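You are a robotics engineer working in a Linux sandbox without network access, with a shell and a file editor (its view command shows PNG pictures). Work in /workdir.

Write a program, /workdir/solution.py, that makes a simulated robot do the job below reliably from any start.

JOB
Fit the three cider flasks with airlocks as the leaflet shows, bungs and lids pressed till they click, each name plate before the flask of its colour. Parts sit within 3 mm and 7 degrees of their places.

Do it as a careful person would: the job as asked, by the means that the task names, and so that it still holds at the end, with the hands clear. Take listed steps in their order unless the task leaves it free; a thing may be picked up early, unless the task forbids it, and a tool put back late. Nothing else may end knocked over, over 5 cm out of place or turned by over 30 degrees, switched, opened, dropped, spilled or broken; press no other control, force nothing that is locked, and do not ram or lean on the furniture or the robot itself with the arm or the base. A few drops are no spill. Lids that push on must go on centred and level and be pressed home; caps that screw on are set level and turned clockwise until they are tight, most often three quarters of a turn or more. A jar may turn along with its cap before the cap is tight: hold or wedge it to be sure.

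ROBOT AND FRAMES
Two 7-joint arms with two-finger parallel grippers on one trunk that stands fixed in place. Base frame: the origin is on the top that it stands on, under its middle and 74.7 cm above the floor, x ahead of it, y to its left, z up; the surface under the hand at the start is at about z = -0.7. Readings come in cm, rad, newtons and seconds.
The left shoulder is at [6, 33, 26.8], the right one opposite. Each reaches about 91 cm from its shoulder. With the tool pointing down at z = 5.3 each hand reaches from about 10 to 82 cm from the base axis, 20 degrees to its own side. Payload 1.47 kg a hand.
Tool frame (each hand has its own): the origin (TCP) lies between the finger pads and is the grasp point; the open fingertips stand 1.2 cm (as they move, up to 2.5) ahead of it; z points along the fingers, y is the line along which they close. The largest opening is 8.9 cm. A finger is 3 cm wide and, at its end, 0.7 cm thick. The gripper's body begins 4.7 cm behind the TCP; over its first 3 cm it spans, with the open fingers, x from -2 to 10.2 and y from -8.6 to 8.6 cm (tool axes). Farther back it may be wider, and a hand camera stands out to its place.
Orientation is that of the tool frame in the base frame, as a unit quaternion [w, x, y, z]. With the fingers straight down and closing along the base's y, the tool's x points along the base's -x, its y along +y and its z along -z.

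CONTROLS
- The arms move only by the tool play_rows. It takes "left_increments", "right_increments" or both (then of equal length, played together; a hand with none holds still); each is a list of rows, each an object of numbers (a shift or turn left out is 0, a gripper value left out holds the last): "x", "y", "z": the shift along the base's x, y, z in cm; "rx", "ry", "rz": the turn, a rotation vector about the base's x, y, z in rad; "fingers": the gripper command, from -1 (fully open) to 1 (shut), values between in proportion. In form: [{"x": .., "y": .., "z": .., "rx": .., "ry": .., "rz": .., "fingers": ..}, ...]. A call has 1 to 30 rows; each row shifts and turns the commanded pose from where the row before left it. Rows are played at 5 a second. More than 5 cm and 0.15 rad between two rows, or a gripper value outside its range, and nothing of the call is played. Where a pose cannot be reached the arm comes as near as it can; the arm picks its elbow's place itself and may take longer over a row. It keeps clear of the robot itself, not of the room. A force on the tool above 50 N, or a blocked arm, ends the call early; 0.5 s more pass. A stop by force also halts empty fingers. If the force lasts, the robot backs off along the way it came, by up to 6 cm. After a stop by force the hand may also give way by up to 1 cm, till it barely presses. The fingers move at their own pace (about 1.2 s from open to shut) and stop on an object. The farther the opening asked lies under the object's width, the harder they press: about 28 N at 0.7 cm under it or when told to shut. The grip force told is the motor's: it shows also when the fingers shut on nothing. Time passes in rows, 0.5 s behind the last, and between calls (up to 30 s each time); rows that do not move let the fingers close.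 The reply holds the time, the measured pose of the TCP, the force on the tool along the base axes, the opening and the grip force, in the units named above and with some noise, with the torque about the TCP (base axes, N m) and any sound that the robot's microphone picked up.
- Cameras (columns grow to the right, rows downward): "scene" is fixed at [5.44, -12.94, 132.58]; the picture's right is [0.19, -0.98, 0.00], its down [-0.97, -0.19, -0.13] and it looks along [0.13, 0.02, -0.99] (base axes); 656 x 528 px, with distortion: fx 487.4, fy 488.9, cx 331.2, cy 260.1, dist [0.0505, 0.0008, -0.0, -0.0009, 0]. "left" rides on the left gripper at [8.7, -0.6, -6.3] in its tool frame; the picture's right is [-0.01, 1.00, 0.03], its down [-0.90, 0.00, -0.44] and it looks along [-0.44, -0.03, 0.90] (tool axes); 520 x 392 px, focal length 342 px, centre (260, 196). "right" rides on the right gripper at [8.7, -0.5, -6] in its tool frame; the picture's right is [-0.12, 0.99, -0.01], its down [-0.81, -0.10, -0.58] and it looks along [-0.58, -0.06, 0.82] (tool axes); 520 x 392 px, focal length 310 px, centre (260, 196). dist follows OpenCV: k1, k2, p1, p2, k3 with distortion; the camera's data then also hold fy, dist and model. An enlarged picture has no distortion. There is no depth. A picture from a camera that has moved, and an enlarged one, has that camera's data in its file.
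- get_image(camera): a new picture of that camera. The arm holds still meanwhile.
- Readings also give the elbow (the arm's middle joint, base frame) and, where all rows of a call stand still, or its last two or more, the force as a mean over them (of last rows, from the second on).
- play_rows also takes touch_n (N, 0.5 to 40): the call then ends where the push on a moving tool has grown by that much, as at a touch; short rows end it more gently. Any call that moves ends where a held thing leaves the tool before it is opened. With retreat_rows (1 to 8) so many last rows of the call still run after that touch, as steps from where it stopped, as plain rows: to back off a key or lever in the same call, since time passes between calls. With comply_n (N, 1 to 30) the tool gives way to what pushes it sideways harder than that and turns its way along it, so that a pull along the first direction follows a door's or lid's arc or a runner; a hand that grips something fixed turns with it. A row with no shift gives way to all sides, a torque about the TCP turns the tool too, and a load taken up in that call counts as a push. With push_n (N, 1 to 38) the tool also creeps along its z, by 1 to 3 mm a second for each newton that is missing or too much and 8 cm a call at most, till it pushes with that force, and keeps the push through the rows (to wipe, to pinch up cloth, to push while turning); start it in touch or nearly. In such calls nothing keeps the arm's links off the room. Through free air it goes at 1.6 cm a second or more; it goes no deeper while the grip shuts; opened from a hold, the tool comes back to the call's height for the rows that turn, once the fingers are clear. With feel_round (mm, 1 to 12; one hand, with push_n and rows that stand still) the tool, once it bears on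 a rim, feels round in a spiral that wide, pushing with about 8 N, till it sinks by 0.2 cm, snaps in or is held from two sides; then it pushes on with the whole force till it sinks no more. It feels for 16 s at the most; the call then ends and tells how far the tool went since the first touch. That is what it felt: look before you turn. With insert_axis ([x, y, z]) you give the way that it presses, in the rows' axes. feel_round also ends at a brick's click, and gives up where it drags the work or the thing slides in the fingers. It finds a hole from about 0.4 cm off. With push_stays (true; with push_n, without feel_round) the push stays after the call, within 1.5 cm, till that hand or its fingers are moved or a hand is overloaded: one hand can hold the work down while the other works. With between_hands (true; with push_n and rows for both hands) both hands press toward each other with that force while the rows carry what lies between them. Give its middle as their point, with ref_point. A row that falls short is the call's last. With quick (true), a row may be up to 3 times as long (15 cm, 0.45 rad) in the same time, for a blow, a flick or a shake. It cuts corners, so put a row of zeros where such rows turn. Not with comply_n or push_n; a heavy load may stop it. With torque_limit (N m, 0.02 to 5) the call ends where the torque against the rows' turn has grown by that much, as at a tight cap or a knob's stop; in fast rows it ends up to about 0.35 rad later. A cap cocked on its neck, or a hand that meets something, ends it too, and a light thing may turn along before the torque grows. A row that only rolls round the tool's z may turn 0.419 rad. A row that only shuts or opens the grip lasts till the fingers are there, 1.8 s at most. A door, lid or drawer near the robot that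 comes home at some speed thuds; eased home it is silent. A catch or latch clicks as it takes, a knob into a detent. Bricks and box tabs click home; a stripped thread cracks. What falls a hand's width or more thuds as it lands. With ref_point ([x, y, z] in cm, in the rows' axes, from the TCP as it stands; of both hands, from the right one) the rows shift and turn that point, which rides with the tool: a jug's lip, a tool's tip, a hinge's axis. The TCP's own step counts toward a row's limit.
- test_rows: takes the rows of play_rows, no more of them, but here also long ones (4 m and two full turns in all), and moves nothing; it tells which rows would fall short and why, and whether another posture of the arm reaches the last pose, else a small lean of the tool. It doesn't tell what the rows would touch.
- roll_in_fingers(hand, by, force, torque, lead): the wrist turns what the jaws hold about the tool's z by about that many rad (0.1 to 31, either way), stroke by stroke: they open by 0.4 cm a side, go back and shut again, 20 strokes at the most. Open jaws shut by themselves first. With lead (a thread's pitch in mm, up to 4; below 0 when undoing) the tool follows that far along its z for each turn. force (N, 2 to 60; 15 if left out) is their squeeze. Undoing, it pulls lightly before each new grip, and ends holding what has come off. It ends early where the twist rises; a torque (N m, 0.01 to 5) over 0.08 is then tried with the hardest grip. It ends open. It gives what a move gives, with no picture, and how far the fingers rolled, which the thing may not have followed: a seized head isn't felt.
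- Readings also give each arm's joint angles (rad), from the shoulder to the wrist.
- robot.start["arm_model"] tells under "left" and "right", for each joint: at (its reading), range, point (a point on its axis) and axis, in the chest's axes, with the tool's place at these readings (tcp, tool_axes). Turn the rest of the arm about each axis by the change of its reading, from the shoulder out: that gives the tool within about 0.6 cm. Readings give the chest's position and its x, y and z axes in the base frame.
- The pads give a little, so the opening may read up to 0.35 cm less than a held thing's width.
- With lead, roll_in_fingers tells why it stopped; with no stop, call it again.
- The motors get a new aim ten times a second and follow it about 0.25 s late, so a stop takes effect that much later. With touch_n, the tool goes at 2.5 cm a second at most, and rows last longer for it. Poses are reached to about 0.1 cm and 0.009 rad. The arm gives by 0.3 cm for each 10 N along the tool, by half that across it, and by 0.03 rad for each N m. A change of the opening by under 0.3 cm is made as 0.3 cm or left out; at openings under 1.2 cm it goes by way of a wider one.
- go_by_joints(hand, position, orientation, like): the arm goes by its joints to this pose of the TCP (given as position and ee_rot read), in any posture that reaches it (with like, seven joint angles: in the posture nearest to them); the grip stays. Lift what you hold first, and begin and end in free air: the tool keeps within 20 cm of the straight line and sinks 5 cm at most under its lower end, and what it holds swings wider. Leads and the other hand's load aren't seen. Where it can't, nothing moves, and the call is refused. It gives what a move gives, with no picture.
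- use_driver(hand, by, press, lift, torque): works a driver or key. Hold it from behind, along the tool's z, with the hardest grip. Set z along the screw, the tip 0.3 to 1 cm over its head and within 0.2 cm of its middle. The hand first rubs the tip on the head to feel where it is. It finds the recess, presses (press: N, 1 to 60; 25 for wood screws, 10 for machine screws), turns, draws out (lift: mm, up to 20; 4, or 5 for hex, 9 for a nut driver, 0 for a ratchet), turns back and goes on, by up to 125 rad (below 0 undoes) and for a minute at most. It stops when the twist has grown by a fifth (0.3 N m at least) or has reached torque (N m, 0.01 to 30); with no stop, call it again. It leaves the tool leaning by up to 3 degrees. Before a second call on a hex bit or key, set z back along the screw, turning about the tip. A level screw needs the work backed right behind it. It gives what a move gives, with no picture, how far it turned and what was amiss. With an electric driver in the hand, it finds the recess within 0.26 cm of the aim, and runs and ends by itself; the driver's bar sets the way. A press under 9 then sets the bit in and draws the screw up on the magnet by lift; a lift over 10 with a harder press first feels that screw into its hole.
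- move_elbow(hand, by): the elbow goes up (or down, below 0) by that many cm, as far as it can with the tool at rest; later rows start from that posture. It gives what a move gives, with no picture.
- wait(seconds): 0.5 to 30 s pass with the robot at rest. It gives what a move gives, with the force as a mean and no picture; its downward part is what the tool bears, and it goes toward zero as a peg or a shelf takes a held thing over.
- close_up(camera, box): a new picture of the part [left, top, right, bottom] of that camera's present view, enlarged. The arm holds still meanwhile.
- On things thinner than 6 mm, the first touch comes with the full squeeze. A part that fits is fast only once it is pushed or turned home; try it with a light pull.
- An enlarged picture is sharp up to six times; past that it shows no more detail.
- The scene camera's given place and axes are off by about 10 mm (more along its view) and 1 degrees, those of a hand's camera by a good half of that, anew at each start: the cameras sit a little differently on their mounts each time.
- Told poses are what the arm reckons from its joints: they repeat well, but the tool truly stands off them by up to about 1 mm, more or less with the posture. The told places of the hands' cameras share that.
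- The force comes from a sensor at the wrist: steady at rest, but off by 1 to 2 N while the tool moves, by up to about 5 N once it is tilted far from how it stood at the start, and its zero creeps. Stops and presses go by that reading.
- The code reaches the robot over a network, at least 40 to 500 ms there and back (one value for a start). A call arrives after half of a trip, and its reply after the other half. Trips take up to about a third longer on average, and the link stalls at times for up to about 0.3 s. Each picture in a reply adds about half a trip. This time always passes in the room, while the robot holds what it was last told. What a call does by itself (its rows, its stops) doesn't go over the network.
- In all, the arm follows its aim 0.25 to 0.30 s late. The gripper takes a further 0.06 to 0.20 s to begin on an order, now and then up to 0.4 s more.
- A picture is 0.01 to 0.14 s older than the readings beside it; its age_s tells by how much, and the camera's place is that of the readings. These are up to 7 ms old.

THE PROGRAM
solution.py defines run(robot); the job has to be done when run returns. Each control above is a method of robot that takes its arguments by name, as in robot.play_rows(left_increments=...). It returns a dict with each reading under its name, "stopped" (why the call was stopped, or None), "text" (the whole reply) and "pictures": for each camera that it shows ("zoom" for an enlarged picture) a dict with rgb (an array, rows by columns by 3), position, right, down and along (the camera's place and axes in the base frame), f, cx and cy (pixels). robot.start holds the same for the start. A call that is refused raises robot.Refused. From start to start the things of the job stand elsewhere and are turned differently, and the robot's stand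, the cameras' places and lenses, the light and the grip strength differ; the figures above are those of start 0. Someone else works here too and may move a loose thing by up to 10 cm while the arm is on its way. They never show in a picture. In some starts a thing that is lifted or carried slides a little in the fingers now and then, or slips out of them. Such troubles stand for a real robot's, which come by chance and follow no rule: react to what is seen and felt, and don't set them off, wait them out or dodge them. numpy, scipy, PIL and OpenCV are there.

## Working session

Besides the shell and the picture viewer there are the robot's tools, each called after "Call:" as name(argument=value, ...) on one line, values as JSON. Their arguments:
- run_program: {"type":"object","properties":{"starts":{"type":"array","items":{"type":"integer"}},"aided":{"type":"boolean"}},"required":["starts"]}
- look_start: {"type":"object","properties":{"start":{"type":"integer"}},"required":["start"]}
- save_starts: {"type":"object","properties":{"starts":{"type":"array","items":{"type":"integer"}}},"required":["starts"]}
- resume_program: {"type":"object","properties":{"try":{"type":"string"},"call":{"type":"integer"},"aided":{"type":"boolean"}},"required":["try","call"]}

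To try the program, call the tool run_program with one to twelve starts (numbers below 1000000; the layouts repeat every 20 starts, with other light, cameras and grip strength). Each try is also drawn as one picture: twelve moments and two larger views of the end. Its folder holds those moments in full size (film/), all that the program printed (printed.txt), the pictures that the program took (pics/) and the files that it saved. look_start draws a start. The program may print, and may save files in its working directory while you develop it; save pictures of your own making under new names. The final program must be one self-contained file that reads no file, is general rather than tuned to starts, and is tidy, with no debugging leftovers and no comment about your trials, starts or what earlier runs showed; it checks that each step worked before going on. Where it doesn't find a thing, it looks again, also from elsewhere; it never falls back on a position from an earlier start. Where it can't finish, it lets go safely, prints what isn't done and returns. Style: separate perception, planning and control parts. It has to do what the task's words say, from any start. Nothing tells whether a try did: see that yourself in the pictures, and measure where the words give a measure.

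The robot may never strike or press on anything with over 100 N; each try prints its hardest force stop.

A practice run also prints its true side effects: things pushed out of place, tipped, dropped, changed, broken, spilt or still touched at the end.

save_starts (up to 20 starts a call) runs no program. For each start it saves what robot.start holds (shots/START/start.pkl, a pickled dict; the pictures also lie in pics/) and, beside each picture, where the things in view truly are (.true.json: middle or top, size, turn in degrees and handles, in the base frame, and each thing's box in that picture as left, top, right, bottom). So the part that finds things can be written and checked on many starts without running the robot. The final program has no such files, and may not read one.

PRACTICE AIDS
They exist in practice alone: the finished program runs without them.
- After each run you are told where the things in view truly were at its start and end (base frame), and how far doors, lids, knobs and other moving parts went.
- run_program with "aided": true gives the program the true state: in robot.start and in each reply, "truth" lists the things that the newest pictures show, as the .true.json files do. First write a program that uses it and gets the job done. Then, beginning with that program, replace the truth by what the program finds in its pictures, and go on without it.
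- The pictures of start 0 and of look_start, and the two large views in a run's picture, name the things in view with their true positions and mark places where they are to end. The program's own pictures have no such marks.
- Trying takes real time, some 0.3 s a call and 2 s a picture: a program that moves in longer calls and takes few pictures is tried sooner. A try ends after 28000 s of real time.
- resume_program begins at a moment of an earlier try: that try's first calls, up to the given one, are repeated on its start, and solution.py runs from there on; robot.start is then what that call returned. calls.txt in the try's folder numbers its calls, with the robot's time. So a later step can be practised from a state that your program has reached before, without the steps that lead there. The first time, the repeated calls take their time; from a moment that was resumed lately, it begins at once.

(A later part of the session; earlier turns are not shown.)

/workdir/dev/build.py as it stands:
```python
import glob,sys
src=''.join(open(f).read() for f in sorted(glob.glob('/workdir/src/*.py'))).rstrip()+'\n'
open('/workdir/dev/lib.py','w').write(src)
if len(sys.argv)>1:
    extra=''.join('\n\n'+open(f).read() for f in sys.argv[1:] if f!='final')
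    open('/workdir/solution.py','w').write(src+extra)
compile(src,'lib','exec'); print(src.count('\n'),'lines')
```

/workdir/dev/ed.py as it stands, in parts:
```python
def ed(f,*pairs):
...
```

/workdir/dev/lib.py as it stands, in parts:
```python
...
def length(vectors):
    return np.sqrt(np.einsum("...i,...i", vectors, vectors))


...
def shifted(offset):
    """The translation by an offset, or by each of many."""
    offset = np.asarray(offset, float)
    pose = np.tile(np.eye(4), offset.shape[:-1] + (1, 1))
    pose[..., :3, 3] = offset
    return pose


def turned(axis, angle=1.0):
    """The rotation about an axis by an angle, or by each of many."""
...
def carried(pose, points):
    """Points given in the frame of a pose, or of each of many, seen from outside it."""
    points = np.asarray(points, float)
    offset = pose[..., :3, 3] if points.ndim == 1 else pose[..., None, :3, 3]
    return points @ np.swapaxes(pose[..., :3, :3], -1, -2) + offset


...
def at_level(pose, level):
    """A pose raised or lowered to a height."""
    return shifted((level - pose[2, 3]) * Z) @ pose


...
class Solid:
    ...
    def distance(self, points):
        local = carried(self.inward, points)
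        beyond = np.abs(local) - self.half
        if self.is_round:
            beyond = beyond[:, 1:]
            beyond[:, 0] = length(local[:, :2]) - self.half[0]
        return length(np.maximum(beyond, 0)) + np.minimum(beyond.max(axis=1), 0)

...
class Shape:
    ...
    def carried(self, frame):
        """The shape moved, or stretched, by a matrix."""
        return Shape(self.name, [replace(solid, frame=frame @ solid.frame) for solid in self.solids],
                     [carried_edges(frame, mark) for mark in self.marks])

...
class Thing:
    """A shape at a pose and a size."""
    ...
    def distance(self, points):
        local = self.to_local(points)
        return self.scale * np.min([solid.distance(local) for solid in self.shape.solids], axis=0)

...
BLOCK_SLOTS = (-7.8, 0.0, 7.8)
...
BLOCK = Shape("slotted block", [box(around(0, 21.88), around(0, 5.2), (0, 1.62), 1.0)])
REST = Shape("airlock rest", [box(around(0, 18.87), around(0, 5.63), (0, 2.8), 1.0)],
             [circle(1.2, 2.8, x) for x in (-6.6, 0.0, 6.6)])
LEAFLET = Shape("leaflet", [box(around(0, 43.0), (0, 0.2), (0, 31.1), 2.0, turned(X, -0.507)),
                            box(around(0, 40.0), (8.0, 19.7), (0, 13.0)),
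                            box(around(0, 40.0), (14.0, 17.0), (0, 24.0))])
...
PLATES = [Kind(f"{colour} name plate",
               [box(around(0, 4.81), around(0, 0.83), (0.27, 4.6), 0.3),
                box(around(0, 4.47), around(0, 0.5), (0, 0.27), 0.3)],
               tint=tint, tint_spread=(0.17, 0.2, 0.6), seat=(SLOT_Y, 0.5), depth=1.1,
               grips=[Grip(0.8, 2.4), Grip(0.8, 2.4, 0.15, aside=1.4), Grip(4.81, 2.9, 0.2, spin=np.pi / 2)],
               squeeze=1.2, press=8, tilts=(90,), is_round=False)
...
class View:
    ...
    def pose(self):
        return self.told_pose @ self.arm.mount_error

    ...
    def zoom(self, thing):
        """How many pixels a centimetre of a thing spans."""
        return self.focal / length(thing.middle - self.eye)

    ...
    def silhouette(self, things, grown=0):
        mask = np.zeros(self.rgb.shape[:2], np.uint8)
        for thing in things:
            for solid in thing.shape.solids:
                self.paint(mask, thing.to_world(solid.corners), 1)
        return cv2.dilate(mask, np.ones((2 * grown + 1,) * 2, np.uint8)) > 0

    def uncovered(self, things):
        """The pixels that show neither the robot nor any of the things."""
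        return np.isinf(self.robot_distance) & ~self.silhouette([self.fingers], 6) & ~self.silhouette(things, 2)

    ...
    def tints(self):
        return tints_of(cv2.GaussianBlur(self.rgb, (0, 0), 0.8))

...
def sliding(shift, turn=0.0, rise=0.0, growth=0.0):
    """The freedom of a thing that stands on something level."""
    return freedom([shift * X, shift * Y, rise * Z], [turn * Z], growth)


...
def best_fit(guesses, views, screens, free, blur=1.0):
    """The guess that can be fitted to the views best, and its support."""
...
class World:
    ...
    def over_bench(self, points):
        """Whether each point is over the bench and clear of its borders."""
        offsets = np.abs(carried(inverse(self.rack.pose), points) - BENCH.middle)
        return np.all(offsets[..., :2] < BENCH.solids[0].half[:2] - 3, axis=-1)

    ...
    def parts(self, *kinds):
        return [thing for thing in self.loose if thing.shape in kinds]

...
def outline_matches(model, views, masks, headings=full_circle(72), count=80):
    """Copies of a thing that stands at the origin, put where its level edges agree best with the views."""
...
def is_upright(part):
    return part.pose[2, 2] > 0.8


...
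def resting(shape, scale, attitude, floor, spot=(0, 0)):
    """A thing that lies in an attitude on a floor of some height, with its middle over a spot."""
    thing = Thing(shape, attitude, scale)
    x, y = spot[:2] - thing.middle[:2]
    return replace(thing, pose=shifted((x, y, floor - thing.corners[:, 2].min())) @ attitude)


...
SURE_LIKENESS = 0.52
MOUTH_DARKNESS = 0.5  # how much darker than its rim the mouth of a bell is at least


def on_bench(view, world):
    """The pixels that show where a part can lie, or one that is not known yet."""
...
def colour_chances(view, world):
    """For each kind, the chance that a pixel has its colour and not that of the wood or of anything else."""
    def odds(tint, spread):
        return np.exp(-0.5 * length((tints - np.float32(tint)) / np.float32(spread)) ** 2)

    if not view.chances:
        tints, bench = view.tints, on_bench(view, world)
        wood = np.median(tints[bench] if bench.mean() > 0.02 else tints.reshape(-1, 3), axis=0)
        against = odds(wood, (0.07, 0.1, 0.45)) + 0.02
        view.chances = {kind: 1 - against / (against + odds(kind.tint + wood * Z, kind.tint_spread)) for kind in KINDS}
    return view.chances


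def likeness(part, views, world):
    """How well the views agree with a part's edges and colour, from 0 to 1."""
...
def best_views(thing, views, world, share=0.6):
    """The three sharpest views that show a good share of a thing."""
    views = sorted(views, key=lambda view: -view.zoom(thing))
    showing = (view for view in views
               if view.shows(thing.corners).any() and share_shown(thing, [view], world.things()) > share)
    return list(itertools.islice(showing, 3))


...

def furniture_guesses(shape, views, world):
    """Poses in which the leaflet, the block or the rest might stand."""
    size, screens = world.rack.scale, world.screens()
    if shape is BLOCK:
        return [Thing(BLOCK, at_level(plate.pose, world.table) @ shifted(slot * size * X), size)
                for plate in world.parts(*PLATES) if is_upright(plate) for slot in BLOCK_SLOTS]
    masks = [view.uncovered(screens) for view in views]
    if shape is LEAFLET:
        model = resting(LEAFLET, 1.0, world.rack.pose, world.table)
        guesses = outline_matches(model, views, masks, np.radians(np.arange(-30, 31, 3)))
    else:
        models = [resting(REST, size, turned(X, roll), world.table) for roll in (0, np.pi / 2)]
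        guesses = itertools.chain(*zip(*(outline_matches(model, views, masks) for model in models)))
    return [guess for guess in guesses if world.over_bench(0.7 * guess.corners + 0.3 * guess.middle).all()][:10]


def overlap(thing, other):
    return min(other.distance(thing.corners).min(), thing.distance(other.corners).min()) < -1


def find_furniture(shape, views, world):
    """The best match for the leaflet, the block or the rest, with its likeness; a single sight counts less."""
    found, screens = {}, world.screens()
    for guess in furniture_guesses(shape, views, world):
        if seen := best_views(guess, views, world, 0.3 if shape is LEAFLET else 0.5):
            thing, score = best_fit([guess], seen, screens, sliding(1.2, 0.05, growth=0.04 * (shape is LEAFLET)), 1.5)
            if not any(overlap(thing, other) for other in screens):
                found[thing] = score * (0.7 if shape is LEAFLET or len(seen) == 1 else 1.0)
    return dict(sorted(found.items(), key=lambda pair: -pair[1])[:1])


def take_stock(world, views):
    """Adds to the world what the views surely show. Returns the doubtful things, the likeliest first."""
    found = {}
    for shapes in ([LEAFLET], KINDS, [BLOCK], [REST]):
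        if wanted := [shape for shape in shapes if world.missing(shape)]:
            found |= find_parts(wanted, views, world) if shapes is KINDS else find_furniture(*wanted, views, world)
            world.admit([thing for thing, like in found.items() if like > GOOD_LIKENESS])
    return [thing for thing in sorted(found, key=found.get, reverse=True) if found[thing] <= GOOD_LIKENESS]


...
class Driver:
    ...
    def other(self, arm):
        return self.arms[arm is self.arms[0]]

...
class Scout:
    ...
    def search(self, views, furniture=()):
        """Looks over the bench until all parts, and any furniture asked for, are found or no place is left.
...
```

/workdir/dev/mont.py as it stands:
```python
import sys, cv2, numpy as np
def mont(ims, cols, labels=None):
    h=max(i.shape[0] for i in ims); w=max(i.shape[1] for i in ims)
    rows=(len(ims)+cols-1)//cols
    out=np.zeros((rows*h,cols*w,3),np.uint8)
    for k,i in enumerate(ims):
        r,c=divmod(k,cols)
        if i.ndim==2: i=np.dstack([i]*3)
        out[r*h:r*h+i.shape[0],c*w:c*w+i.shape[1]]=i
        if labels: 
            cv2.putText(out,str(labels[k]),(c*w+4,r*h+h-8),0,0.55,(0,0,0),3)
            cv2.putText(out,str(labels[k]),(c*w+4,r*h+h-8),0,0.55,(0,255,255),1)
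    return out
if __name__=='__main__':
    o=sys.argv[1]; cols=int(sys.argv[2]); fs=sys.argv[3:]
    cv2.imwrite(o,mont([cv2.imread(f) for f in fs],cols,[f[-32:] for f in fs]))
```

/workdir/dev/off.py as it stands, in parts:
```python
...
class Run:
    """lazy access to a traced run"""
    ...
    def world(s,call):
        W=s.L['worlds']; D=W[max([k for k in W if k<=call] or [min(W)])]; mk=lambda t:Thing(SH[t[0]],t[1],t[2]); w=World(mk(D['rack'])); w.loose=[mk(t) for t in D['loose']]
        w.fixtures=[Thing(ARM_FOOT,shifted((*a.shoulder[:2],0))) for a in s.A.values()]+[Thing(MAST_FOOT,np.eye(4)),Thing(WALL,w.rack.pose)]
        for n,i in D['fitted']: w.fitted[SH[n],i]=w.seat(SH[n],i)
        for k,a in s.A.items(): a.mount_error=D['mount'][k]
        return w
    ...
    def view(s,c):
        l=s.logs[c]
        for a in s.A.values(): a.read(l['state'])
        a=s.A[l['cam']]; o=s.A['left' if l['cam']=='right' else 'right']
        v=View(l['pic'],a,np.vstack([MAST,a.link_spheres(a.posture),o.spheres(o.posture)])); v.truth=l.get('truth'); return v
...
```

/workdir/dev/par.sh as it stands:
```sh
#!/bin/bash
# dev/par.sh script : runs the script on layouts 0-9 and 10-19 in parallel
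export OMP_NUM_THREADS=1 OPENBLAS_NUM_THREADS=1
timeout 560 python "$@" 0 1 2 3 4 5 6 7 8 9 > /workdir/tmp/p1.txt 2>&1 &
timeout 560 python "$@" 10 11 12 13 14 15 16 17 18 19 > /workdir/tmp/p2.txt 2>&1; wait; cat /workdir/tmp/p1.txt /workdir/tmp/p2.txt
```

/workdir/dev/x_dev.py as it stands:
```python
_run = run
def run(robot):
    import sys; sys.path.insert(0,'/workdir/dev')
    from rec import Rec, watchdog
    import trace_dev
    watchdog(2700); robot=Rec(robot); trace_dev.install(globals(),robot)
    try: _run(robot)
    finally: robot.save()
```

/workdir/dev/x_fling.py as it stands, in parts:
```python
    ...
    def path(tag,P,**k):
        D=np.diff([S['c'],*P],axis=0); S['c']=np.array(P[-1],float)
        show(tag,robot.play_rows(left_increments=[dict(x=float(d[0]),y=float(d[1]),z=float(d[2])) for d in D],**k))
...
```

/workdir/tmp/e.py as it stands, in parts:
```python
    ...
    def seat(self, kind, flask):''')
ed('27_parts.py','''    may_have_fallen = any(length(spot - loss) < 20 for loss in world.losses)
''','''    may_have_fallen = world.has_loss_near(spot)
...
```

```bash
cd /workdir/dev; cat > t2.py <<'E'
from ed import ed
ed('27_parts.py',
('def furniture_guesses(','def take_stock('),
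'''def furniture_guesses(shape, views, world):
    """Poses in which the leaflet, the block or the rest might stand."""
    size = world.rack.scale
    if shape is BLOCK:
        return [Thing(BLOCK, at_level(plate.pose, world.table) @ shifted(slot * size * X), size)
                for plate in world.parts(*PLATES) if is_upright(plate) for slot in BLOCK_SLOTS]
    if shape is LEAFLET:
        masks = [view.uncovered(world.screens()) for view in views]
        model = resting(LEAFLET, 1.0, world.rack.pose, world.table)
        guesses = outline_matches(model, views, masks, np.radians(np.arange(-30, 31, 3)))
    else:
        masks = [on_bench(view, world) & view.uncovered(world.screens()) for view in views]
        models = [resting(REST, size, roll, world.table) for roll in REST_ROLLS]
        guesses = itertools.chain(*zip(*(outline_matches(model, views, masks) for model in models)))
    return [guess for guess in guesses if world.over_bench(0.7 * guess.corners + 0.3 * guess.middle).all()][:10]


def rests_around(rest, world):
    """Guesses all round a match for the rest, which may have been made on its shadow or on the wrong holes."""
    heading = turned(Z, np.arctan2(rest.pose[1, 0], rest.pose[0, 0]))
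    return [resting(REST, rest.scale, heading @ roll, world.table, rest.middle + carried(heading, (along, across, 0)))
            for roll in REST_ROLLS for along in (-6.6, -3.3, 0, 3.3, 6.6) for across in (-4, -2, 0, 2, 4)]


def overlap(thing, other):
    return min(other.distance(thing.corners).min(), thing.distance(other.corners).min()) < -1


def contrast(thing, view):
    """How much a thing's colour differs from that of its surroundings; the wood's own grain gives less than 1."""
    body, halo = view.silhouette([thing]), view.silhouette([thing], int(2 * view.zoom(thing)) + 1)
    return length((np.median(view.tints[body], axis=0) - np.median(view.tints[halo & ~body], axis=0)) / WOOD_SPREAD)


def best_furniture(guesses, views, world):
    """The guess that fits best, with its likeness, in a dictionary; a single sight counts less."""
    found, screens = {}, world.screens()
    for guess in guesses:
        is_leaflet = guess.shape is LEAFLET
        if seen := best_views(guess, views, world, 0.3 if is_leaflet else 0.5):
            thing, score = best_fit([guess], seen, screens, sliding(1.2, 0.05, growth=0.04 * is_leaflet), 1.5)
            if not any(overlap(thing, other) for other in screens):
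                is_faint = len(seen) == 1 or np.median([contrast(guess, view) for view in seen]) < 1
                found[thing] = score * (0.7 if is_leaflet or is_faint else 1.0)
    return dict(sorted(found.items(), key=lambda pair: -pair[1])[:1])


def find_furniture(shape, views, world):
    """The best match for the leaflet, the block or the rest, with its likeness."""
    found = best_furniture(furniture_guesses(shape, views, world), views, world)
    return best_furniture([*found, *rests_around(*found, world)], views, world) if found and shape is REST else found


''',
'''MOUTH_DARKNESS = 0.5  # how much darker than its rim the mouth of a bell is at least
''','''MOUTH_DARKNESS = 0.5  # how much darker than its rim the mouth of a bell is at least
WOOD_SPREAD = (0.07, 0.1, 0.45)  # of the bench's tint
REST_ROLLS = turned(X, [0, np.pi / 2])  # the rest stands on its foot or on its side
''',
'odds(wood, (0.07, 0.1, 0.45))','odds(wood, WOOD_SPREAD)')
E
cat ed.py; cp -r ../src ../tmp/src_044; python t2.py; sed -i 's/np.median(\[contrast(guess, view)/np.median([contrast(thing, view)/' ../src/27_parts.py; sed -n '/^def find_furniture/,$p' ../src/27_parts.py; cat lib.py; grep -n "def silhouette" -A22 ../src/20_perception.py
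```

```text
def ed(f,*pairs):
    f='/workdir/src/'+f if '/' not in f else f; s=open(f).read()
    for a,b in zip(pairs[::2],pairs[1::2]):
        if isinstance(a,tuple):
            i=s.index(a[0]); j=s.index(a[1],i+1) if a[1] else len(s); s=s[:i]+b+s[j:]
        else:
            assert s.count(a)==1,(s.count(a),a); s=s.replace(a,b)
    open(f,'w').write(s)
def find_furniture(shape, views, world):
    """The best match for the leaflet, the block or the rest, with its likeness."""
    found = best_furniture(furniture_guesses(shape, views, world), views, world)
    return best_furniture([*found, *rests_around(*found, world)], views, world) if found and shape is REST else found


def take_stock(world, views):
    """Adds to the world what the views surely show. Returns the doubtful things, the likeliest first."""
    found = {}
    for shapes in ([LEAFLET], KINDS, [BLOCK], [REST]):
        if wanted := [shape for shape in shapes if world.missing(shape)]:
            found |= find_parts(wanted, views, world) if shapes is KINDS else find_furniture(*wanted, views, world)
            world.admit([thing for thing, like in found.items() if like > GOOD_LIKENESS])
    return [thing for thing in sorted(found, key=found.get, reverse=True) if found[thing] <= GOOD_LIKENESS]


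"""Fits three cider flasks with their name plates and airlocks.

The file has five parts: geometry, models of the things and of the robot, perception,
planning and control. Lengths are in cm, angles in rad, forces in N, and poses are
4 x 4 matrices in the base frame unless said otherwise.
"""
import itertools
from contextlib import suppress
from dataclasses import dataclass, field, replace
from functools import cache, cached_property

import cv2
import numpy as np
from scipy.spatial.transform import Rotation

# ======================================================================================
# Geometry
# ======================================================================================

X, Y, Z = np.eye(3)
inverse = np.linalg.inv


def length(vectors):
    return np.sqrt(np.einsum("...i,...i", vectors, vectors))


def unit(vectors):
    return vectors / np.maximum(length(vectors), 1e-9)[..., None]


def wrapped(angles):
    return (angles + np.pi) % (2 * np.pi) - np.pi


def full_circle(count):
    return np.arange(count) * 2 * np.pi / count


def level_direction(angles):
    return np.stack([np.cos(angles), np.sin(angles), np.zeros_like(angles)], axis=-1)


def shifted(offset):
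    """The translation by an offset, or by each of many."""
    offset = np.asarray(offset, float)
    pose = np.tile(np.eye(4), offset.shape[:-1] + (1, 1))
    pose[..., :3, 3] = offset
    return pose


def turned(axis, angle=1.0):
    """The rotation about an axis by an angle, or by each of many."""
    vector = np.asarray(axis, float) * np.asarray(angle, float)[..., None]
    pose = np.tile(np.eye(4), vector.shape[:-1] + (1, 1))
    if vector.size:
        matrices = Rotation.from_rotvec(vector.reshape(-1, 3)).as_matrix()
        pose[..., :3, :3] = matrices.reshape(vector.shape + (3,))
    return pose


def from_axes(axes, position):
    """The pose whose x, y and z axes are given."""
    return shifted(position) @ turned(Rotation.from_matrix(np.transpose(axes)).as_rotvec())


def carried(pose, points):
    """Points given in the frame of a pose, or of each of many, seen from outside it."""
    points = np.asarray(points, float)
    offset = pose[..., :3, 3] if points.ndim == 1 else pose[..., None, :3, 3]
    return points @ np.swapaxes(pose[..., :3, :3], -1, -2) + offset


def difference(start, goal):
    """The shift and the rotation vector that lead from one pose to another."""
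    turn = Rotation.from_matrix(goal[:3, :3] @ start[:3, :3].T).as_rotvec()
    return goal[:3, 3] - start[:3, 3], turn


def nudged(pose, shift, turn):
    """A pose shifted, and turned about its own origin."""
    origin = pose[:3, 3]
    return shifted(origin + shift) @ turned(turn) @ shifted(-origin) @ pose


def at_level(pose, level):
    """A pose raised or lowered to a height."""
    return shifted((level - pose[2, 3]) * Z) @ pose


def straight_line(start, goal, stride, swing=0.1):
    """Evenly spaced poses from just after start up to goal."""
    shift, turn = difference(start, goal)
    count = int(np.ceil(max(length(shift) / stride, length(turn) / swing, 1e-6)))
    shares = np.arange(1, count + 1)[:, None] / count
    return list(nudged(start, shares * shift, shares * turn))


# ======================================================================================
# Models: the things of the job, at their nominal size
# ======================================================================================


def line(start, end, spacing=1.0):
    """Samples of a straight edge, each a point and a tangent."""
    start, end = np.asarray(start, float), np.asarray(end, float)
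    count = int(np.clip(round(length(end - start) / spacing), 1, 24))
    points = start + (np.arange(count)[:, None] + 0.5) / count * (end - start)
    return np.hstack([points, np.tile(unit(end - start), (count, 1))])


def circle(diameter, z, x=0.0, y=0.0, spacing=0.4):
    angles = full_circle(int(np.clip(round(np.pi * diameter / spacing), 8, 36)))
    points = level_direction(angles) * diameter / 2 + (x, y, z)
    return np.hstack([points, level_direction(angles + np.pi / 2)])


def rectangle(xs, ys, z, spacing=1.0):
    corners = [(xs[i], ys[j], z) for i, j in ((0, 0), (1, 0), (1, 1), (0, 1), (0, 0))]
    return np.vstack([line(a, b, spacing) for a, b in zip(corners, corners[1:])])


def carried_edges(pose, edges):
    return np.hstack([carried(pose, edges[:, :3]), edges[:, 3:] @ pose[:3, :3].T])


def covered_aside(body, eye, edges, gaps):
    """For each gap and edge, whether the eye sees the body at that distance on both sides of the edge."""
    rays = edges[:, :3] - eye
    aside = np.multiply.outer(np.outer(gaps, (-1, 1)), unit(np.cross(edges[:, 3:], rays)))
    probes = eye + 5 * (rays + aside).reshape(-1, 3)
    return body.hides(eye, probes, 0.0).reshape(len(gaps), 2, -1).all(axis=1)


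@dataclass(eq=False)
class Solid:
    """A box, or a drum along its own z; its outline is sampled if it has a spacing."""

    frame: np.ndarray
    half: np.ndarray
    is_round: bool
    spacing: float

    @cached_property
    def inward(self):
        return inverse(self.frame)

    @cached_property
    def corners(self):
        if self.is_round:
            ring = level_direction(full_circle(16))
            signs = np.vstack([ring - Z, ring + Z])
        else:
            signs = np.array(list(itertools.product((-1, 1), repeat=3)))
        return carried(self.frame, signs * self.half)

    @cached_property
    def creases(self):
        x, y, z = self.half
        if self.is_round:
            return [circle(2 * x, level, spacing=self.spacing) for level in (-z, z)]
        faces = [rectangle((-x, x), (-y, y), level, self.spacing) for level in (-z, z)]
        return faces + [line((a, b, -z), (a, b, z), self.spacing) for a in (-x, x) for b in (-y, y)]

    def outline(self, eye):
        """The creases, and for a drum the two flanks, that bound the solid as an eye sees it."""
        edges = list(self.creases)
        if self.is_round:
            x, y, _ = carried(self.inward, eye)
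            radius, _, z = self.half
            aside = np.arccos(radius / max(np.hypot(x, y), radius))
            for foot in radius * level_direction(np.arctan2(y, x) + np.array([-aside, aside])):
                edges.append(line(foot - z * Z, foot + z * Z, self.spacing))
        edges = carried_edges(self.frame, np.vstack(edges))
        return edges[~covered_aside(self, eye, edges, [0.005])[0]]

    def distance(self, points):
        local = carried(self.inward, points)
        beyond = np.abs(local) - self.half
        if self.is_round:
            beyond = beyond[:, 1:]
            beyond[:, 0] = length(local[:, :2]) - self.half[0]
        return length(np.maximum(beyond, 0)) + np.minimum(beyond.max(axis=1), 0)

    def hides(self, eye, points, grown):
        """Whether the solid, grown by a margin, lies between an eye and each point."""
        eye = carried(self.inward, eye)
        rays = carried(self.inward, points) - eye + 1e-9
        half = self.half + grown
        first, second = (-half - eye) / rays, (half - eye) / rays
        enter, leave = np.minimum(first, second), np.maximum(first, second)
        if self.is_round:
            square = length(rays[:, :2]) ** 2
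            nearest = -(rays[:, :2] @ eye[:2]) / square
            chord = nearest ** 2 - (eye[:2] @ eye[:2] - half[0] ** 2) / square
            chord = np.sign(chord) * np.sqrt(np.abs(chord))
            enter[:, 0], leave[:, 0] = nearest - chord, nearest + chord
        return np.maximum(enter.max(axis=1), 0) < np.minimum(leave.min(axis=1), 1)


def box(xs, ys, zs, spacing=0.0, frame=np.eye(4)):
    limits = np.array([xs, ys, zs], float)
    return Solid(frame @ shifted(limits.mean(axis=1)), np.ptp(limits, axis=1) / 2, False, spacing)


def drum(diameter, zs, x=0.0, y=0.0, spacing=0.0):
    half = np.array([diameter, diameter, zs[1] - zs[0]]) / 2
    return Solid(shifted((x, y, np.mean(zs))), half, True, spacing)


def around(middle, size):
    return middle - size / 2, middle + size / 2


@dataclass(eq=False)
class Shape:
    """A union of solids with marks, which are further edges on its surface."""

    name: str
    solids: list
    marks: list = field(default_factory=list)

    @cached_property
    def corners(self):
        return np.vstack([solid.corners for solid in self.solids])

    @cached_property
    def middle(self):
        return (self.corners.min(axis=0) + self.corners.max(axis=0)) / 2

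    @cached_property
    def radius(self):
        return length(self.corners - self.middle).max()

    def carried(self, frame):
        """The shape moved, or stretched, by a matrix."""
        return Shape(self.name, [replace(solid, frame=frame @ solid.frame) for solid in self.solids],
                     [carried_edges(frame, mark) for mark in self.marks])

    def hides(self, eye, points, grown):
        return np.any([solid.hides(eye, points, grown) for solid in self.solids], axis=0)

    def edges(self, eye, gap):
        """The outlines and marks that an eye sees, but for those that run less than a gap inside the silhouette."""
        edges = np.vstack([solid.outline(eye) for solid in self.solids if solid.spacing] + self.marks)
        edges = edges[~self.hides(eye, edges[:, :3], -0.01)]
        inside, well_inside = covered_aside(self, eye, edges, [0.005, gap])
        return edges[~inside | well_inside]


@dataclass(eq=False)
class Thing:
    """A shape at a pose and a size."""

    shape: Shape
    pose: np.ndarray
    scale: float = 1.0

    @property
    def middle(self):
        return self.to_world(self.shape.middle)

    @property
    def radius(self):
        return self.shape.radius * self.scale

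    @property
    def corners(self):
        return self.to_world(self.shape.corners)

    def to_world(self, points):
        return carried(self.pose, np.multiply(points, self.scale))

    def to_local(self, points):
        return (points - self.pose[:3, 3]) @ self.pose[:3, :3] / self.scale

    def distance(self, points):
        local = self.to_local(points)
        return self.scale * np.min([solid.distance(local) for solid in self.shape.solids], axis=0)

    def hides(self, eye, points, grown=0.0):
        return self.shape.hides(self.to_local(eye), self.to_local(points), grown)

    def edges(self, eye, gap=0.3):
        edges = self.shape.edges(self.to_local(eye), gap)
        return self.to_world(edges[:, :3]), edges[:, 3:] @ self.pose[:3, :3].T


# The rack's origin is on the table under its middle; y points to its back.
FLASK_XS = (-12.5, 0.0, 12.5)
FLASK_Y = 2.85
FLASK_WIDTH = 10.2
SLOT_Y = -6.98
BOARD_TOP = 1.6
YOKE_TOP = 15.1
NECK_TOP = 17.7
LABEL_HEIGHT = 5.0

RACK = Shape(
    "rack",
    [box(around(0, 40.0), around(0, 17.5), (0, BOARD_TOP), 1.2),
     box(around(0, 40.0), around(FLASK_Y, 6.0), (14.25, YOKE_TOP), 1.0)]
    + [drum(1.3, (BOARD_TOP, 15.6), x, FLASK_Y) for x in (-19.0, 19.0)]
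    + [drum(width, zs, x, FLASK_Y) for x in FLASK_XS for width, zs in (
        (FLASK_WIDTH, (BOARD_TOP, 10.0)), (9.2, (10.0, 11.5)), (7.2, (11.5, 13.0)), (4.3, (13.0, NECK_TOP)))]
    + [box(around(x, 2.3), around(y, 2.3), (0, 0.3)) for x in (-21.15, 21.15) for y in (-2.75, 4.15)],
    [rectangle(around(x, 4.9), around(SLOT_Y, 0.9), BOARD_TOP, 0.4) for x in FLASK_XS]
    + [circle(4.3, NECK_TOP, x, FLASK_Y, 1.0) for x in FLASK_XS])

BLOCK_SLOTS = (-7.8, 0.0, 7.8)
BLOCK_FLOOR = 0.6
BLOCK = Shape("slotted block", [box(around(0, 21.88), around(0, 5.2), (0, 1.62), 1.0)])
REST = Shape("airlock rest", [box(around(0, 18.87), around(0, 5.63), (0, 2.8), 1.0)],
             [circle(1.2, 2.8, x) for x in (-6.6, 0.0, 6.6)])
LEAFLET = Shape("leaflet", [box(around(0, 43.0), (0, 0.2), (0, 31.1), 2.0, turned(X, -0.507)),
                            box(around(0, 40.0), (8.0, 19.7), (0, 13.0)),
                            box(around(0, 40.0), (14.0, 17.0), (0, 24.0))])

# The rack is screwed to a bench that stands against a wall; both have their origin under the rack's middle.
BENCH = Shape("bench", [box(around(0, 140.0), (-38.2, 49.8), (-0.1, 0), 3.0)])
WALL = Shape("wall", [box(around(0, 600), (48.8, 150), (-100, 200))])


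@dataclass
class Grip:
    """A place where the fingers can hold a part."""

    width: float
    low: float  # how near to the part's foot the fingers reach
    cost: float = 0.0
    spin: float = 0.0  # from the part's y to the line along which they close
    aside: float = 0.0  # how far they stop short of its middle


@dataclass(eq=False, kw_only=True)
class Kind(Shape):
    """A kind of part. Its origin is in the middle of its foot."""

    tint: tuple  # redness, yellowness and brightness against the table, as logarithms of ratios
    tint_spread: tuple
    seat: tuple  # y and z of its place in the rack
    depth: float  # how far it goes into, or over, what takes it
    grips: list
    squeeze: float  # how far the fingers are told to close beyond its width
    press: float  # the force with which it is pressed home
    tilts: tuple  # at which it can lie once it has fallen over, in degrees; it is laid down at the first
    is_round: bool = True
    clicks: bool = False
    let_go: float = 0.0  # how far above its place the fingers leave it

    @cached_property
    def height(self):
        """The height of its broad part."""
        return self.corners[length(self.corners[:, :2]) > 1, 2].max()


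PLATES = [Kind(f"{colour} name plate",
               [box(around(0, 4.81), around(0, 0.83), (0.27, 4.6), 0.3),
                box(around(0, 4.47), around(0, 0.5), (0, 0.27), 0.3)],
               tint=tint, tint_spread=(0.17, 0.2, 0.6), seat=(SLOT_Y, 0.5), depth=1.1,
               grips=[Grip(0.8, 2.4), Grip(0.8, 2.4, 0.15, aside=1.4), Grip(4.81, 2.9, 0.2, spin=np.pi / 2)],
< truncated lines 386-2201 >
... when the hand is at the goal of a visit."""
        return replace(self.transfer.part, pose=visit.goal @ inverse(self.transfer.grasp.pose))

    def has_room(self, visit, play):
        space = self.driver.space(self.arm, (self.width, self.width + play), ignore=[self.transfer.part])
        return space.hand_room(np.array([visit.above, visit.goal])).min() > -HAND_MARGIN

    def look_at_part(self, expected):
        """Returns the part's pose as it is seen now, provided that it is near the expected one."""
        part = self.transfer.part
        follow_up(self.world, self.driver.look(self.arm), part)
        seen = replace(part, pose=nearest_spin(part, expected))
        is_gone = part not in self.world.loose or length(seen.corners - expected.corners).max() > 1.2
        if is_gone or seen.pose[:3, 2] @ expected.pose[:3, 2] < 0.97:
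            raise Setback(f"the {self.kind.name} does not lie as it was seen")
        return seen.pose

    def take(self):
        """Comes down on the part, with a last look just before the fingers pass it, and grips it."""
        driver, arm, part = self.driver, self.arm, self.transfer.part
        driver.back_out(arm)
        driver.set_fingers(arm, self.width + PICK_PLAY)
        driver.enter(self.origin)
        planned = self.part_at(self.origin)
        pose = self.look_at_part(planned)
        self.origin = self.origin.moved(pose @ inverse(planned.pose))
        if not self.has_room(self.origin, PICK_PLAY):
            raise Setback(f"the fingers have no room beside the {self.kind.name}")
        poses = np.array(straight_line(self.origin.look, self.origin.above, 0.5))
        driver.reach(arm, poses[part.distance(carried(poses, fingertip(arm.opening) * Z)) > 0.8][-1], gently=True)
        if not has_stayed(part, driver.look(arm), self.world):
            self.world.lose(part)
            raise Setback(f"the {self.kind.name} has been moved")
        driver.arrive(arm, self.origin.above, gently=True)
        driver.reach(arm, self.origin.goal, gently=True)
        self.world.loose.remove(part)
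        self.grip(replace(part, pose=pose))

    def grip(self, part):
        """Closes the fingers on a part, which centres it between them."""
        driver, arm = self.driver, self.arm
        driver.set_fingers(arm, self.width - self.kind.squeeze)
        if not (arm.is_gripping and -0.8 < arm.opening - self.width < 0.45):
            self.world.lose(part)
            driver.set_fingers(arm, self.width + PICK_PLAY)
            raise Setback(f"the fingers have not closed on the {self.kind.name}")
        in_hand = inverse(arm.tool) @ part.pose
        arm.load = replace(part, pose=shifted(-replace(part, pose=in_hand).middle * Y) @ in_hand)

    def corrected(self, planned, view, held, at_rack):
        """A visit, corrected by where a view shows the held part and, if it goes there, the rack."""
        self.arm.load = replace(held, pose=inverse(view.tool) @ held.pose)
        offset = rack_offset(view, self.world, held) if at_rack else np.eye(4)
        goal = offset @ self.part_at(planned).pose @ inverse(self.arm.load.pose)
        visit = planned.moved(goal @ inverse(planned.goal))
        visit.above = shifted(planned.above[:3, 3] - planned.goal[:3, 3]) @ goal
        if at_rack and not self.has_room(visit, PLACE_PLAY):
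            raise Setback(f"the {self.kind.name} sits too far askew in the fingers")
        return visit

    def line_up(self, planned, at_rack):
        """Brings the held part over its place, as the camera sees both. Returns the corrected visit."""
        driver, arm = self.driver, self.arm
        driver.reach(arm, planned.above, gently=not at_rack)
        for _ in range(3):
            view = driver.look(arm)
            held = find_held(replace(arm.load, pose=view.tool @ arm.load.pose), view)
            visit = self.corrected(planned, view, held, at_rack)
            shift, turn = difference(arm.tool, visit.above)
            driver.move(arm, visit.above, 1.0)
            if length(shift) < 0.4 and length(turn) < 0.05:
                break
        return visit

    def square_up(self, planned):
        """Stands a plate that is held by its faces on the board and grips it anew. Returns the corrected visit.

        The camera sees it edge-on, and can't tell how it has swung on the way.
        """
        driver, arm, seat = self.driver, self.arm, self.transfer.seat
        stand = planned.moved(shifted(self.kind.depth * seat.scale * Z - BEFORE_SLOT * seat.pose[:3, 1]))
        driver.reach(arm, stand.above)
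        arm.way_back.append(arm.tool)
        driver.sink(arm, stand.goal, TOUCH)
        self.let_go()
        driver.move(arm, stand.goal, 1.0)
        self.grip(self.part_at(stand))
        view = driver.look(arm)
        return self.corrected(planned, view, find_standing(self.part_at(stand), view, self.world), at_rack=True)

    def let_go(self):
        self.arm.load = None
        self.driver.set_fingers(self.arm, max(self.width, self.arm.opening) + PLACE_PLAY)

    def set_down(self, planned):
        """Rests the part on the bench, or in the place from which it was taken."""
        driver, arm = self.driver, self.arm
        driver.enter(planned)
        visit = self.line_up(planned, at_rack=False)
        arm.way_back.append(arm.tool)
        for _ in range(3):
            if driver.sink(arm, visit.goal, TOUCH) < SEATING_PLAY:
                break
        self.let_go()
        self.world.loose.append(self.part_at(planned))

    def lower(self, goal):
        """Lowers the held part, harder if it catches on a rim. Returns how far above its place it stops."""
        driver, arm = self.driver, self.arm
        driver.ease(arm, shifted((self.kind.depth + 0.4) * Z) @ goal)
        height = driver.sink(arm, goal, TOUCH)
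        return height if height < SEATING_PLAY else driver.sink(arm, goal, 2 * TOUCH)

    def insert(self, planned):
        """Puts the held part into its place, feeling round for it if need be. Returns whether it is in."""
        driver, arm, kind = self.driver, self.arm, self.kind
        goal = self.line_up(planned, at_rack=True).goal
        arm.way_back.append(arm.tool)
        if kind.let_go:
            if is_clear := driver.ease(arm, goal):
                driver.centre(arm, goal)
            return is_clear
        height = self.lower(goal)
        if not SEATING_PLAY < height < kind.depth + SEATING_PLAY:
            return height < SEATING_PLAY
        driver.play(arm, [{}] * 10, push_n=min(kind.press + 2, HELD_PRESS), feel_round=5, insert_axis=[0, 0, -1])
        return arm.tool[2, 3] - goal[2, 3] < max(SEATING_PLAY, 0.4 * kind.depth)

    def insert_edge_on(self, planned):
        """The same for a plate that is held by its faces, which is tried at several places over its slot.

        If it stops half way in, it has swung in the fingers.
        """
        driver, arm, seat = self.driver, self.arm, self.transfer.seat
        visit, depth = self.square_up(planned), self.kind.depth * seat.scale
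        for shift in ((0, 0), (0.3, 0), (-0.3, 0), (0, 0.2), (0, -0.2), (0.6, 0), (-0.6, 0)):
            goal = shifted(seat.pose[:3, :2] @ shift) @ visit.goal
            over = shifted((depth + 0.7) * Z) @ goal
            driver.move(arm, at_level(arm.tool, over[2, 3]))
            arm.way_back[-1] = shifted(Z) @ over
            driver.move(arm, over, 0.5)
            height = self.lower(goal)
            if height < depth - 0.25:
                break
        return height < SEATING_PLAY

    def press_home(self):
        """Presses on the part's closed top with the fingertips."""
        driver, arm, part = self.driver, self.arm, self.transfer.seat
        opening, tool = 1.5, arm.tool
        corner = -PAD_WIDTH / 2 * np.clip(tool[2, 0] / 0.2, -1, 1)
        tip = carried(tool, (corner, 0, fingertip(opening)))
        tip[2] = Thing(finger_shape(opening), tool).corners[:, 2].min()
        touching = shifted(part.to_world(self.kind.height * Z) - tip) @ tool
        driver.arrive(arm, at_level(tool, touching[2, 3] + 1.2))
        arm.way_back[2:] = [arm.tool]
        driver.set_fingers(arm, opening)
        if arm.is_gripping:
            self.let_go()
            raise Setback(f"the {self.kind.name} stands too high to be pressed")
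        driver.arrive(arm, shifted(1.2 * Z) @ touching)
        arm.way_back.append(arm.tool)
        driver.sink(arm, touching, self.kind.press)

    def check_seated(self):
        """Looks whether the part is in its seat; if not, it counts as loose or lost again."""
        seat = self.transfer.seat
        self.driver.back_out(self.arm, keep=1)
        found = find_seated(seat, self.driver.look(self.arm), self.world)
        if not found:
            self.world.lose(seat)
            raise Setback(f"the {self.kind.name} is not where it was left")
        is_set_anew = bool(length(self.transfer.part.middle - seat.middle) < 1)
        is_off = length(found.middle - seat.middle) > (SEEN_PLAY if self.kind.press else CENTRE_PLAYS[is_set_anew])
        if self.kind.clicks or is_off or found.pose[2, 2] < np.cos(SEEN_TILT):
            self.world.loose.append(found)
            raise Setback(f"the {self.kind.name} is not home")

    def seat(self):
        """Puts the part into its seat, and makes sure that it is home: by its click if it has one."""
        def has_clicked():
            return self.kind.clicks and driver.clicks > clicks

        driver, arm, place = self.driver, self.arm, self.transfer.place
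        driver.enter(place)
        clicks = driver.clicks
        insert = self.insert_edge_on if self.width < EDGE_ON_WIDTH else self.insert
        for _ in range(3):
            driver.back_out(arm, keep=1)
            if insert(place) or has_clicked():
                break
        else:
            raise Setback(f"the {self.kind.name} does not go into its place")
        if not (self.kind.let_go or has_clicked()):
            driver.sink(arm, arm.tool, min(self.kind.press, HELD_PRESS))
        self.let_go()
        if self.kind.clicks and not has_clicked():
            with suppress(Setback):
                self.press_home()
        if not has_clicked():
            self.check_seated()


# ======================================================================================
# Control: the job
# ======================================================================================

FLASK_ORDER = (1, 0, 2)  # the middle flask is the hardest to get at once the others are fitted
ATTEMPTS = 6


class Job:
    """Works through the leaflet's steps."""

    def __init__(self, robot):
        self.world = World()
        self.driver = Driver(robot, self.world)
        self.scout = Scout(self.driver)

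    def attempt(self, kind, flask):
        """Makes one transfer towards filling a seat. Returns False if there is none to be made."""
        world, driver = self.world, self.driver
        if len(world.losses) > self.scout.losses_searched or not world.parts(kind):
            self.scout.search([])
        transfer = next_transfer(world, driver.arms, world.seat(kind, flask))
        if not transfer:
            for part in world.parts(kind):  # they may have been mistaken, and are looked for anew
                world.lose(part)
            return False
        fitter = Fitter(driver, transfer)
        try:
            fitter.take()
            if transfer.seat:
                fitter.seat()
                world.fitted[kind, flask] = transfer.seat
                fitter.arm.shunned.clear()
            else:
                fitter.set_down(transfer.place)
            driver.back_out(fitter.arm)
        except Setback as setback:
            print(f"Setback: {setback}.")
            fitter.arm.shunned.append(fitter.arm.posture)
            self.recover(fitter)
        return True

    def recover(self, fitter):
        """Puts back what is still held, and lifts the hand clear."""
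        for _ in range(3):
            with suppress(Setback):
                if fitter.arm.load:
                    fitter.set_down(fitter.origin)
                self.driver.back_out(fitter.arm)
                return
        raise Setback(f"the {fitter.arm.side} hand can't be got clear")

    def fill(self, kind, flask):
        for _ in range(ATTEMPTS):
            if (kind, flask) in self.world.fitted or not self.attempt(kind, flask):
                break

    def work(self):
        """Goes round the flasks twice in each step, as a seat may be easier to fill once other parts are gone."""
        plates = self.scout.survey()
        for flask in 2 * FLASK_ORDER:
            self.fill(plates[flask], flask)
        for step, kind in enumerate(AIRLOCK):
            for flask in 2 * FLASK_ORDER:
                if step == 0 or (AIRLOCK[step - 1], flask) in self.world.fitted:
                    self.fill(kind, flask)

    def withdraw(self):
        for arm in self.driver.arms:
            with suppress(Setback):
                self.driver.park(arm)

    def report(self):
        undone = []
        for flask, where in enumerate(("left", "middle", "right")):
            for name, kinds in [("name plate", PLATES)] + [(kind.name, [kind]) for kind in AIRLOCK]:
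                if not any((kind, flask) in self.world.fitted for kind in kinds):
                    undone.append(f"the {name} of the {where} flask")
        print("Not done: " + ", ".join(undone) + "." if undone else "All three flasks are fitted.")


def run(robot):
    job = Job(robot)
    try:
        job.work()
    except Setback as setback:
        print(f"Giving up: {setback}.")
    job.withdraw()
    job.report()
69:    def silhouette(self, things, grown=0):
70-        mask = np.zeros(self.rgb.shape[:2], np.uint8)
71-        for thing in things:
72-            for solid in thing.shape.solids:
73-                self.paint(mask, thing.to_world(solid.corners), 1)
74-        return cv2.dilate(mask, np.ones((2 * grown + 1,) * 2, np.uint8)) > 0
75-
76-    def uncovered(self, things):
77-        """The pixels that show neither the robot nor any of the things."""
78-        return np.isinf(self.robot_distance) & ~self.silhouette([self.fingers], 6) & ~self.silhouette(things, 2)
79-
80-    def shows(self, points, screens=()):
81-        """Whether each point is in the picture, and behind neither an arm nor one of the screens."""
82-        eye, pixels = self.eye, self.project(points)
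83-        shown = np.all((pixels > 3) & (pixels < np.subtract(self.size, 4)), axis=1)
84-        columns, rows = pixels[shown].round().astype(int).T
85-        shown[shown] = self.robot_distance[rows, columns] > length(points[shown] - eye)
86-        rays = unit(points - eye)
87-        for screen in screens:
88-            near = shown & (length(np.cross(rays, screen.middle - eye)) < screen.radius + 0.2)
89-            if near.any():
90-                shown[near] = ~screen.hides(eye, points[near], 0.1)
91-        return shown
```

```bash
cd /workdir; python dev/build.py dev/x_dev.py; cd dev; cat > rest_test.py <<'E'
from off import *
import os
runs=[os.path.basename(os.path.dirname(p)) for p in sorted(glob.glob('/workdir/runs/0[2-9]*/log.pkl'))]
seen_=set()
for run in runs:
    n=int(run.split('start')[1])
    if str(n%20) not in sys.argv[1:] or n in seen_ or n<100: continue
    seen_.add(n)
    R=Run(run); m=re.search(r'^ *(\d+) +\d+ next_transfer',R.txt,re.M)
    if not m or 'worlds' not in R.L: continue
    c=int(m[1]); w=R.world(c); V=[R.view(k) for k in sorted(R.logs) if k<=c]
    if len(V)<8: continue
    T=[t['centre'] for l in R.logs.values() for t in l.get('truth') or [] if 'rest' in t['name']] or [(0,0,0)]
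    w.loose=[t for t in w.loose if t.shape is not REST]; t0=time.time(); s=''
    for VV in (V[:10],V):
        for t,l in find_furniture(REST,VV,w).items(): s+=' | off %.1f like %.2f'%(length(t.middle-T[0]),l)
    b=w.parts(BLOCK); w.loose=[t for t in w.loose if t.shape is not BLOCK]
    for t,l in find_furniture(BLOCK,V,w).items(): s+=' | block %.1f %.2f'%(length(t.middle-b[0].middle),l)
    print(run[4:],len(V),s,'%.0fs'%(time.time()-t0),flush=True)
E
./par.sh rest_test.py
```

```text
2492 lines
start102 11  | off 0.1 like 0.52 | off 0.1 like 0.52 | block 0.1 0.46 14s
start103 10  | off 0.2 like 0.50 | off 0.2 like 0.50 | block 0.0 0.55 13s
start101 12  | off 0.1 like 0.52 | off 0.1 like 0.52 | block 8.5 0.40 14s
start104 11  | off 0.2 like 0.52 | off 0.2 like 0.52 | block 0.1 0.52 14s
start106 10  | off 0.1 like 0.62 | off 0.1 like 0.62 | block 0.1 0.50 14s
start107 10  | off 0.2 like 0.47 | off 0.2 like 0.47 | block 0.3 0.52 14s
start108 11  | off 0.3 like 0.50 | off 0.3 like 0.50 | block 0.1 0.34 14s
start109 11  | off 3.6 like 0.49 | off 0.1 like 0.64 | block 0.1 0.35 14s
start120 11  | off 0.1 like 0.50 | off 0.1 like 0.50 | block 0.5 0.52 15s
start122 11  | off 0.8 like 0.47 | off 0.8 like 0.47 | block 0.0 0.39 14s
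start128 11  | off 0.2 like 0.49 | off 0.2 like 0.49 | block 0.3 0.47 16s
start125 11  | off 0.1 like 0.31 | off 0.1 like 0.48 | block 0.4 0.34 15s
start121 16  | off 0.1 like 0.49 | off 0.1 like 0.39 | block 0.4 0.33 15s
start129 15  | off 0.2 like 0.50 | off 0.2 like 0.48 | block 1.5 0.48 16s
start123 11  | off 0.1 like 0.49 | off 0.1 like 0.49 | block 0.1 0.43 13s
start124 11  | off 0.1 like 0.48 | off 0.1 like 0.48 | block 1.6 0.47 15s
start126 11  | off 0.2 like 0.55 | off 0.2 like 0.55 | block 0.1 0.50 13s
start127 10  | off 0.1 like 0.45 | off 0.1 like 0.45 | block 0.2 0.53 14s
start115 10  | off 5.5 like 0.40 | off 5.5 like 0.40 | block 0.5 0.39 13s
start110 14  | off 5.6 like 0.30 | off 5.6 like 0.30 | block 0.2 0.50 16s
start112 11  | off 0.1 like 0.55 | off 0.1 like 0.55 | block 0.2 0.60 15s
start111 19  | off 0.2 like 0.51 | off 0.2 like 0.49 | block 0.0 0.60 15s
start113 11  | off 0.2 like 0.52 | off 0.2 like 0.52 | block 0.1 0.46 13s
start114 14  | off 36.8 like 0.45 | off 36.8 like 0.45 | block 0.3 0.53 14s
start117 10  | off 0.2 like 0.54 | off 0.2 like 0.54 | block 0.1 0.59 13s
start118 12  | off 0.2 like 0.47 | off 0.2 like 0.47 | block 0.1 0.49 14s
start119 11  | off 0.2 like 0.49 | off 0.1 like 0.49 | block 0.2 0.57 14s
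start132 24  | off 0.1 like 0.52 | off 0.1 like 0.53 | block 0.3 0.54 15s
start136 12  | off 0.1 like 0.46 | off 0.1 like 0.46 | block 0.2 0.54 15s
start130 14  | off 17.3 like 0.25 | off 0.2 like 0.49 | block 0.0 0.59 15s
start131 13  | off 0.2 like 0.46 | off 0.2 like 0.51 | block 0.0 0.54 15s
start133 11  | off 0.1 like 0.56 | off 0.1 like 0.56 | block 0.1 0.48 15s
start134 10  | off 37.2 like 0.49 | off 37.2 like 0.49 | block 0.3 0.36 13s
```

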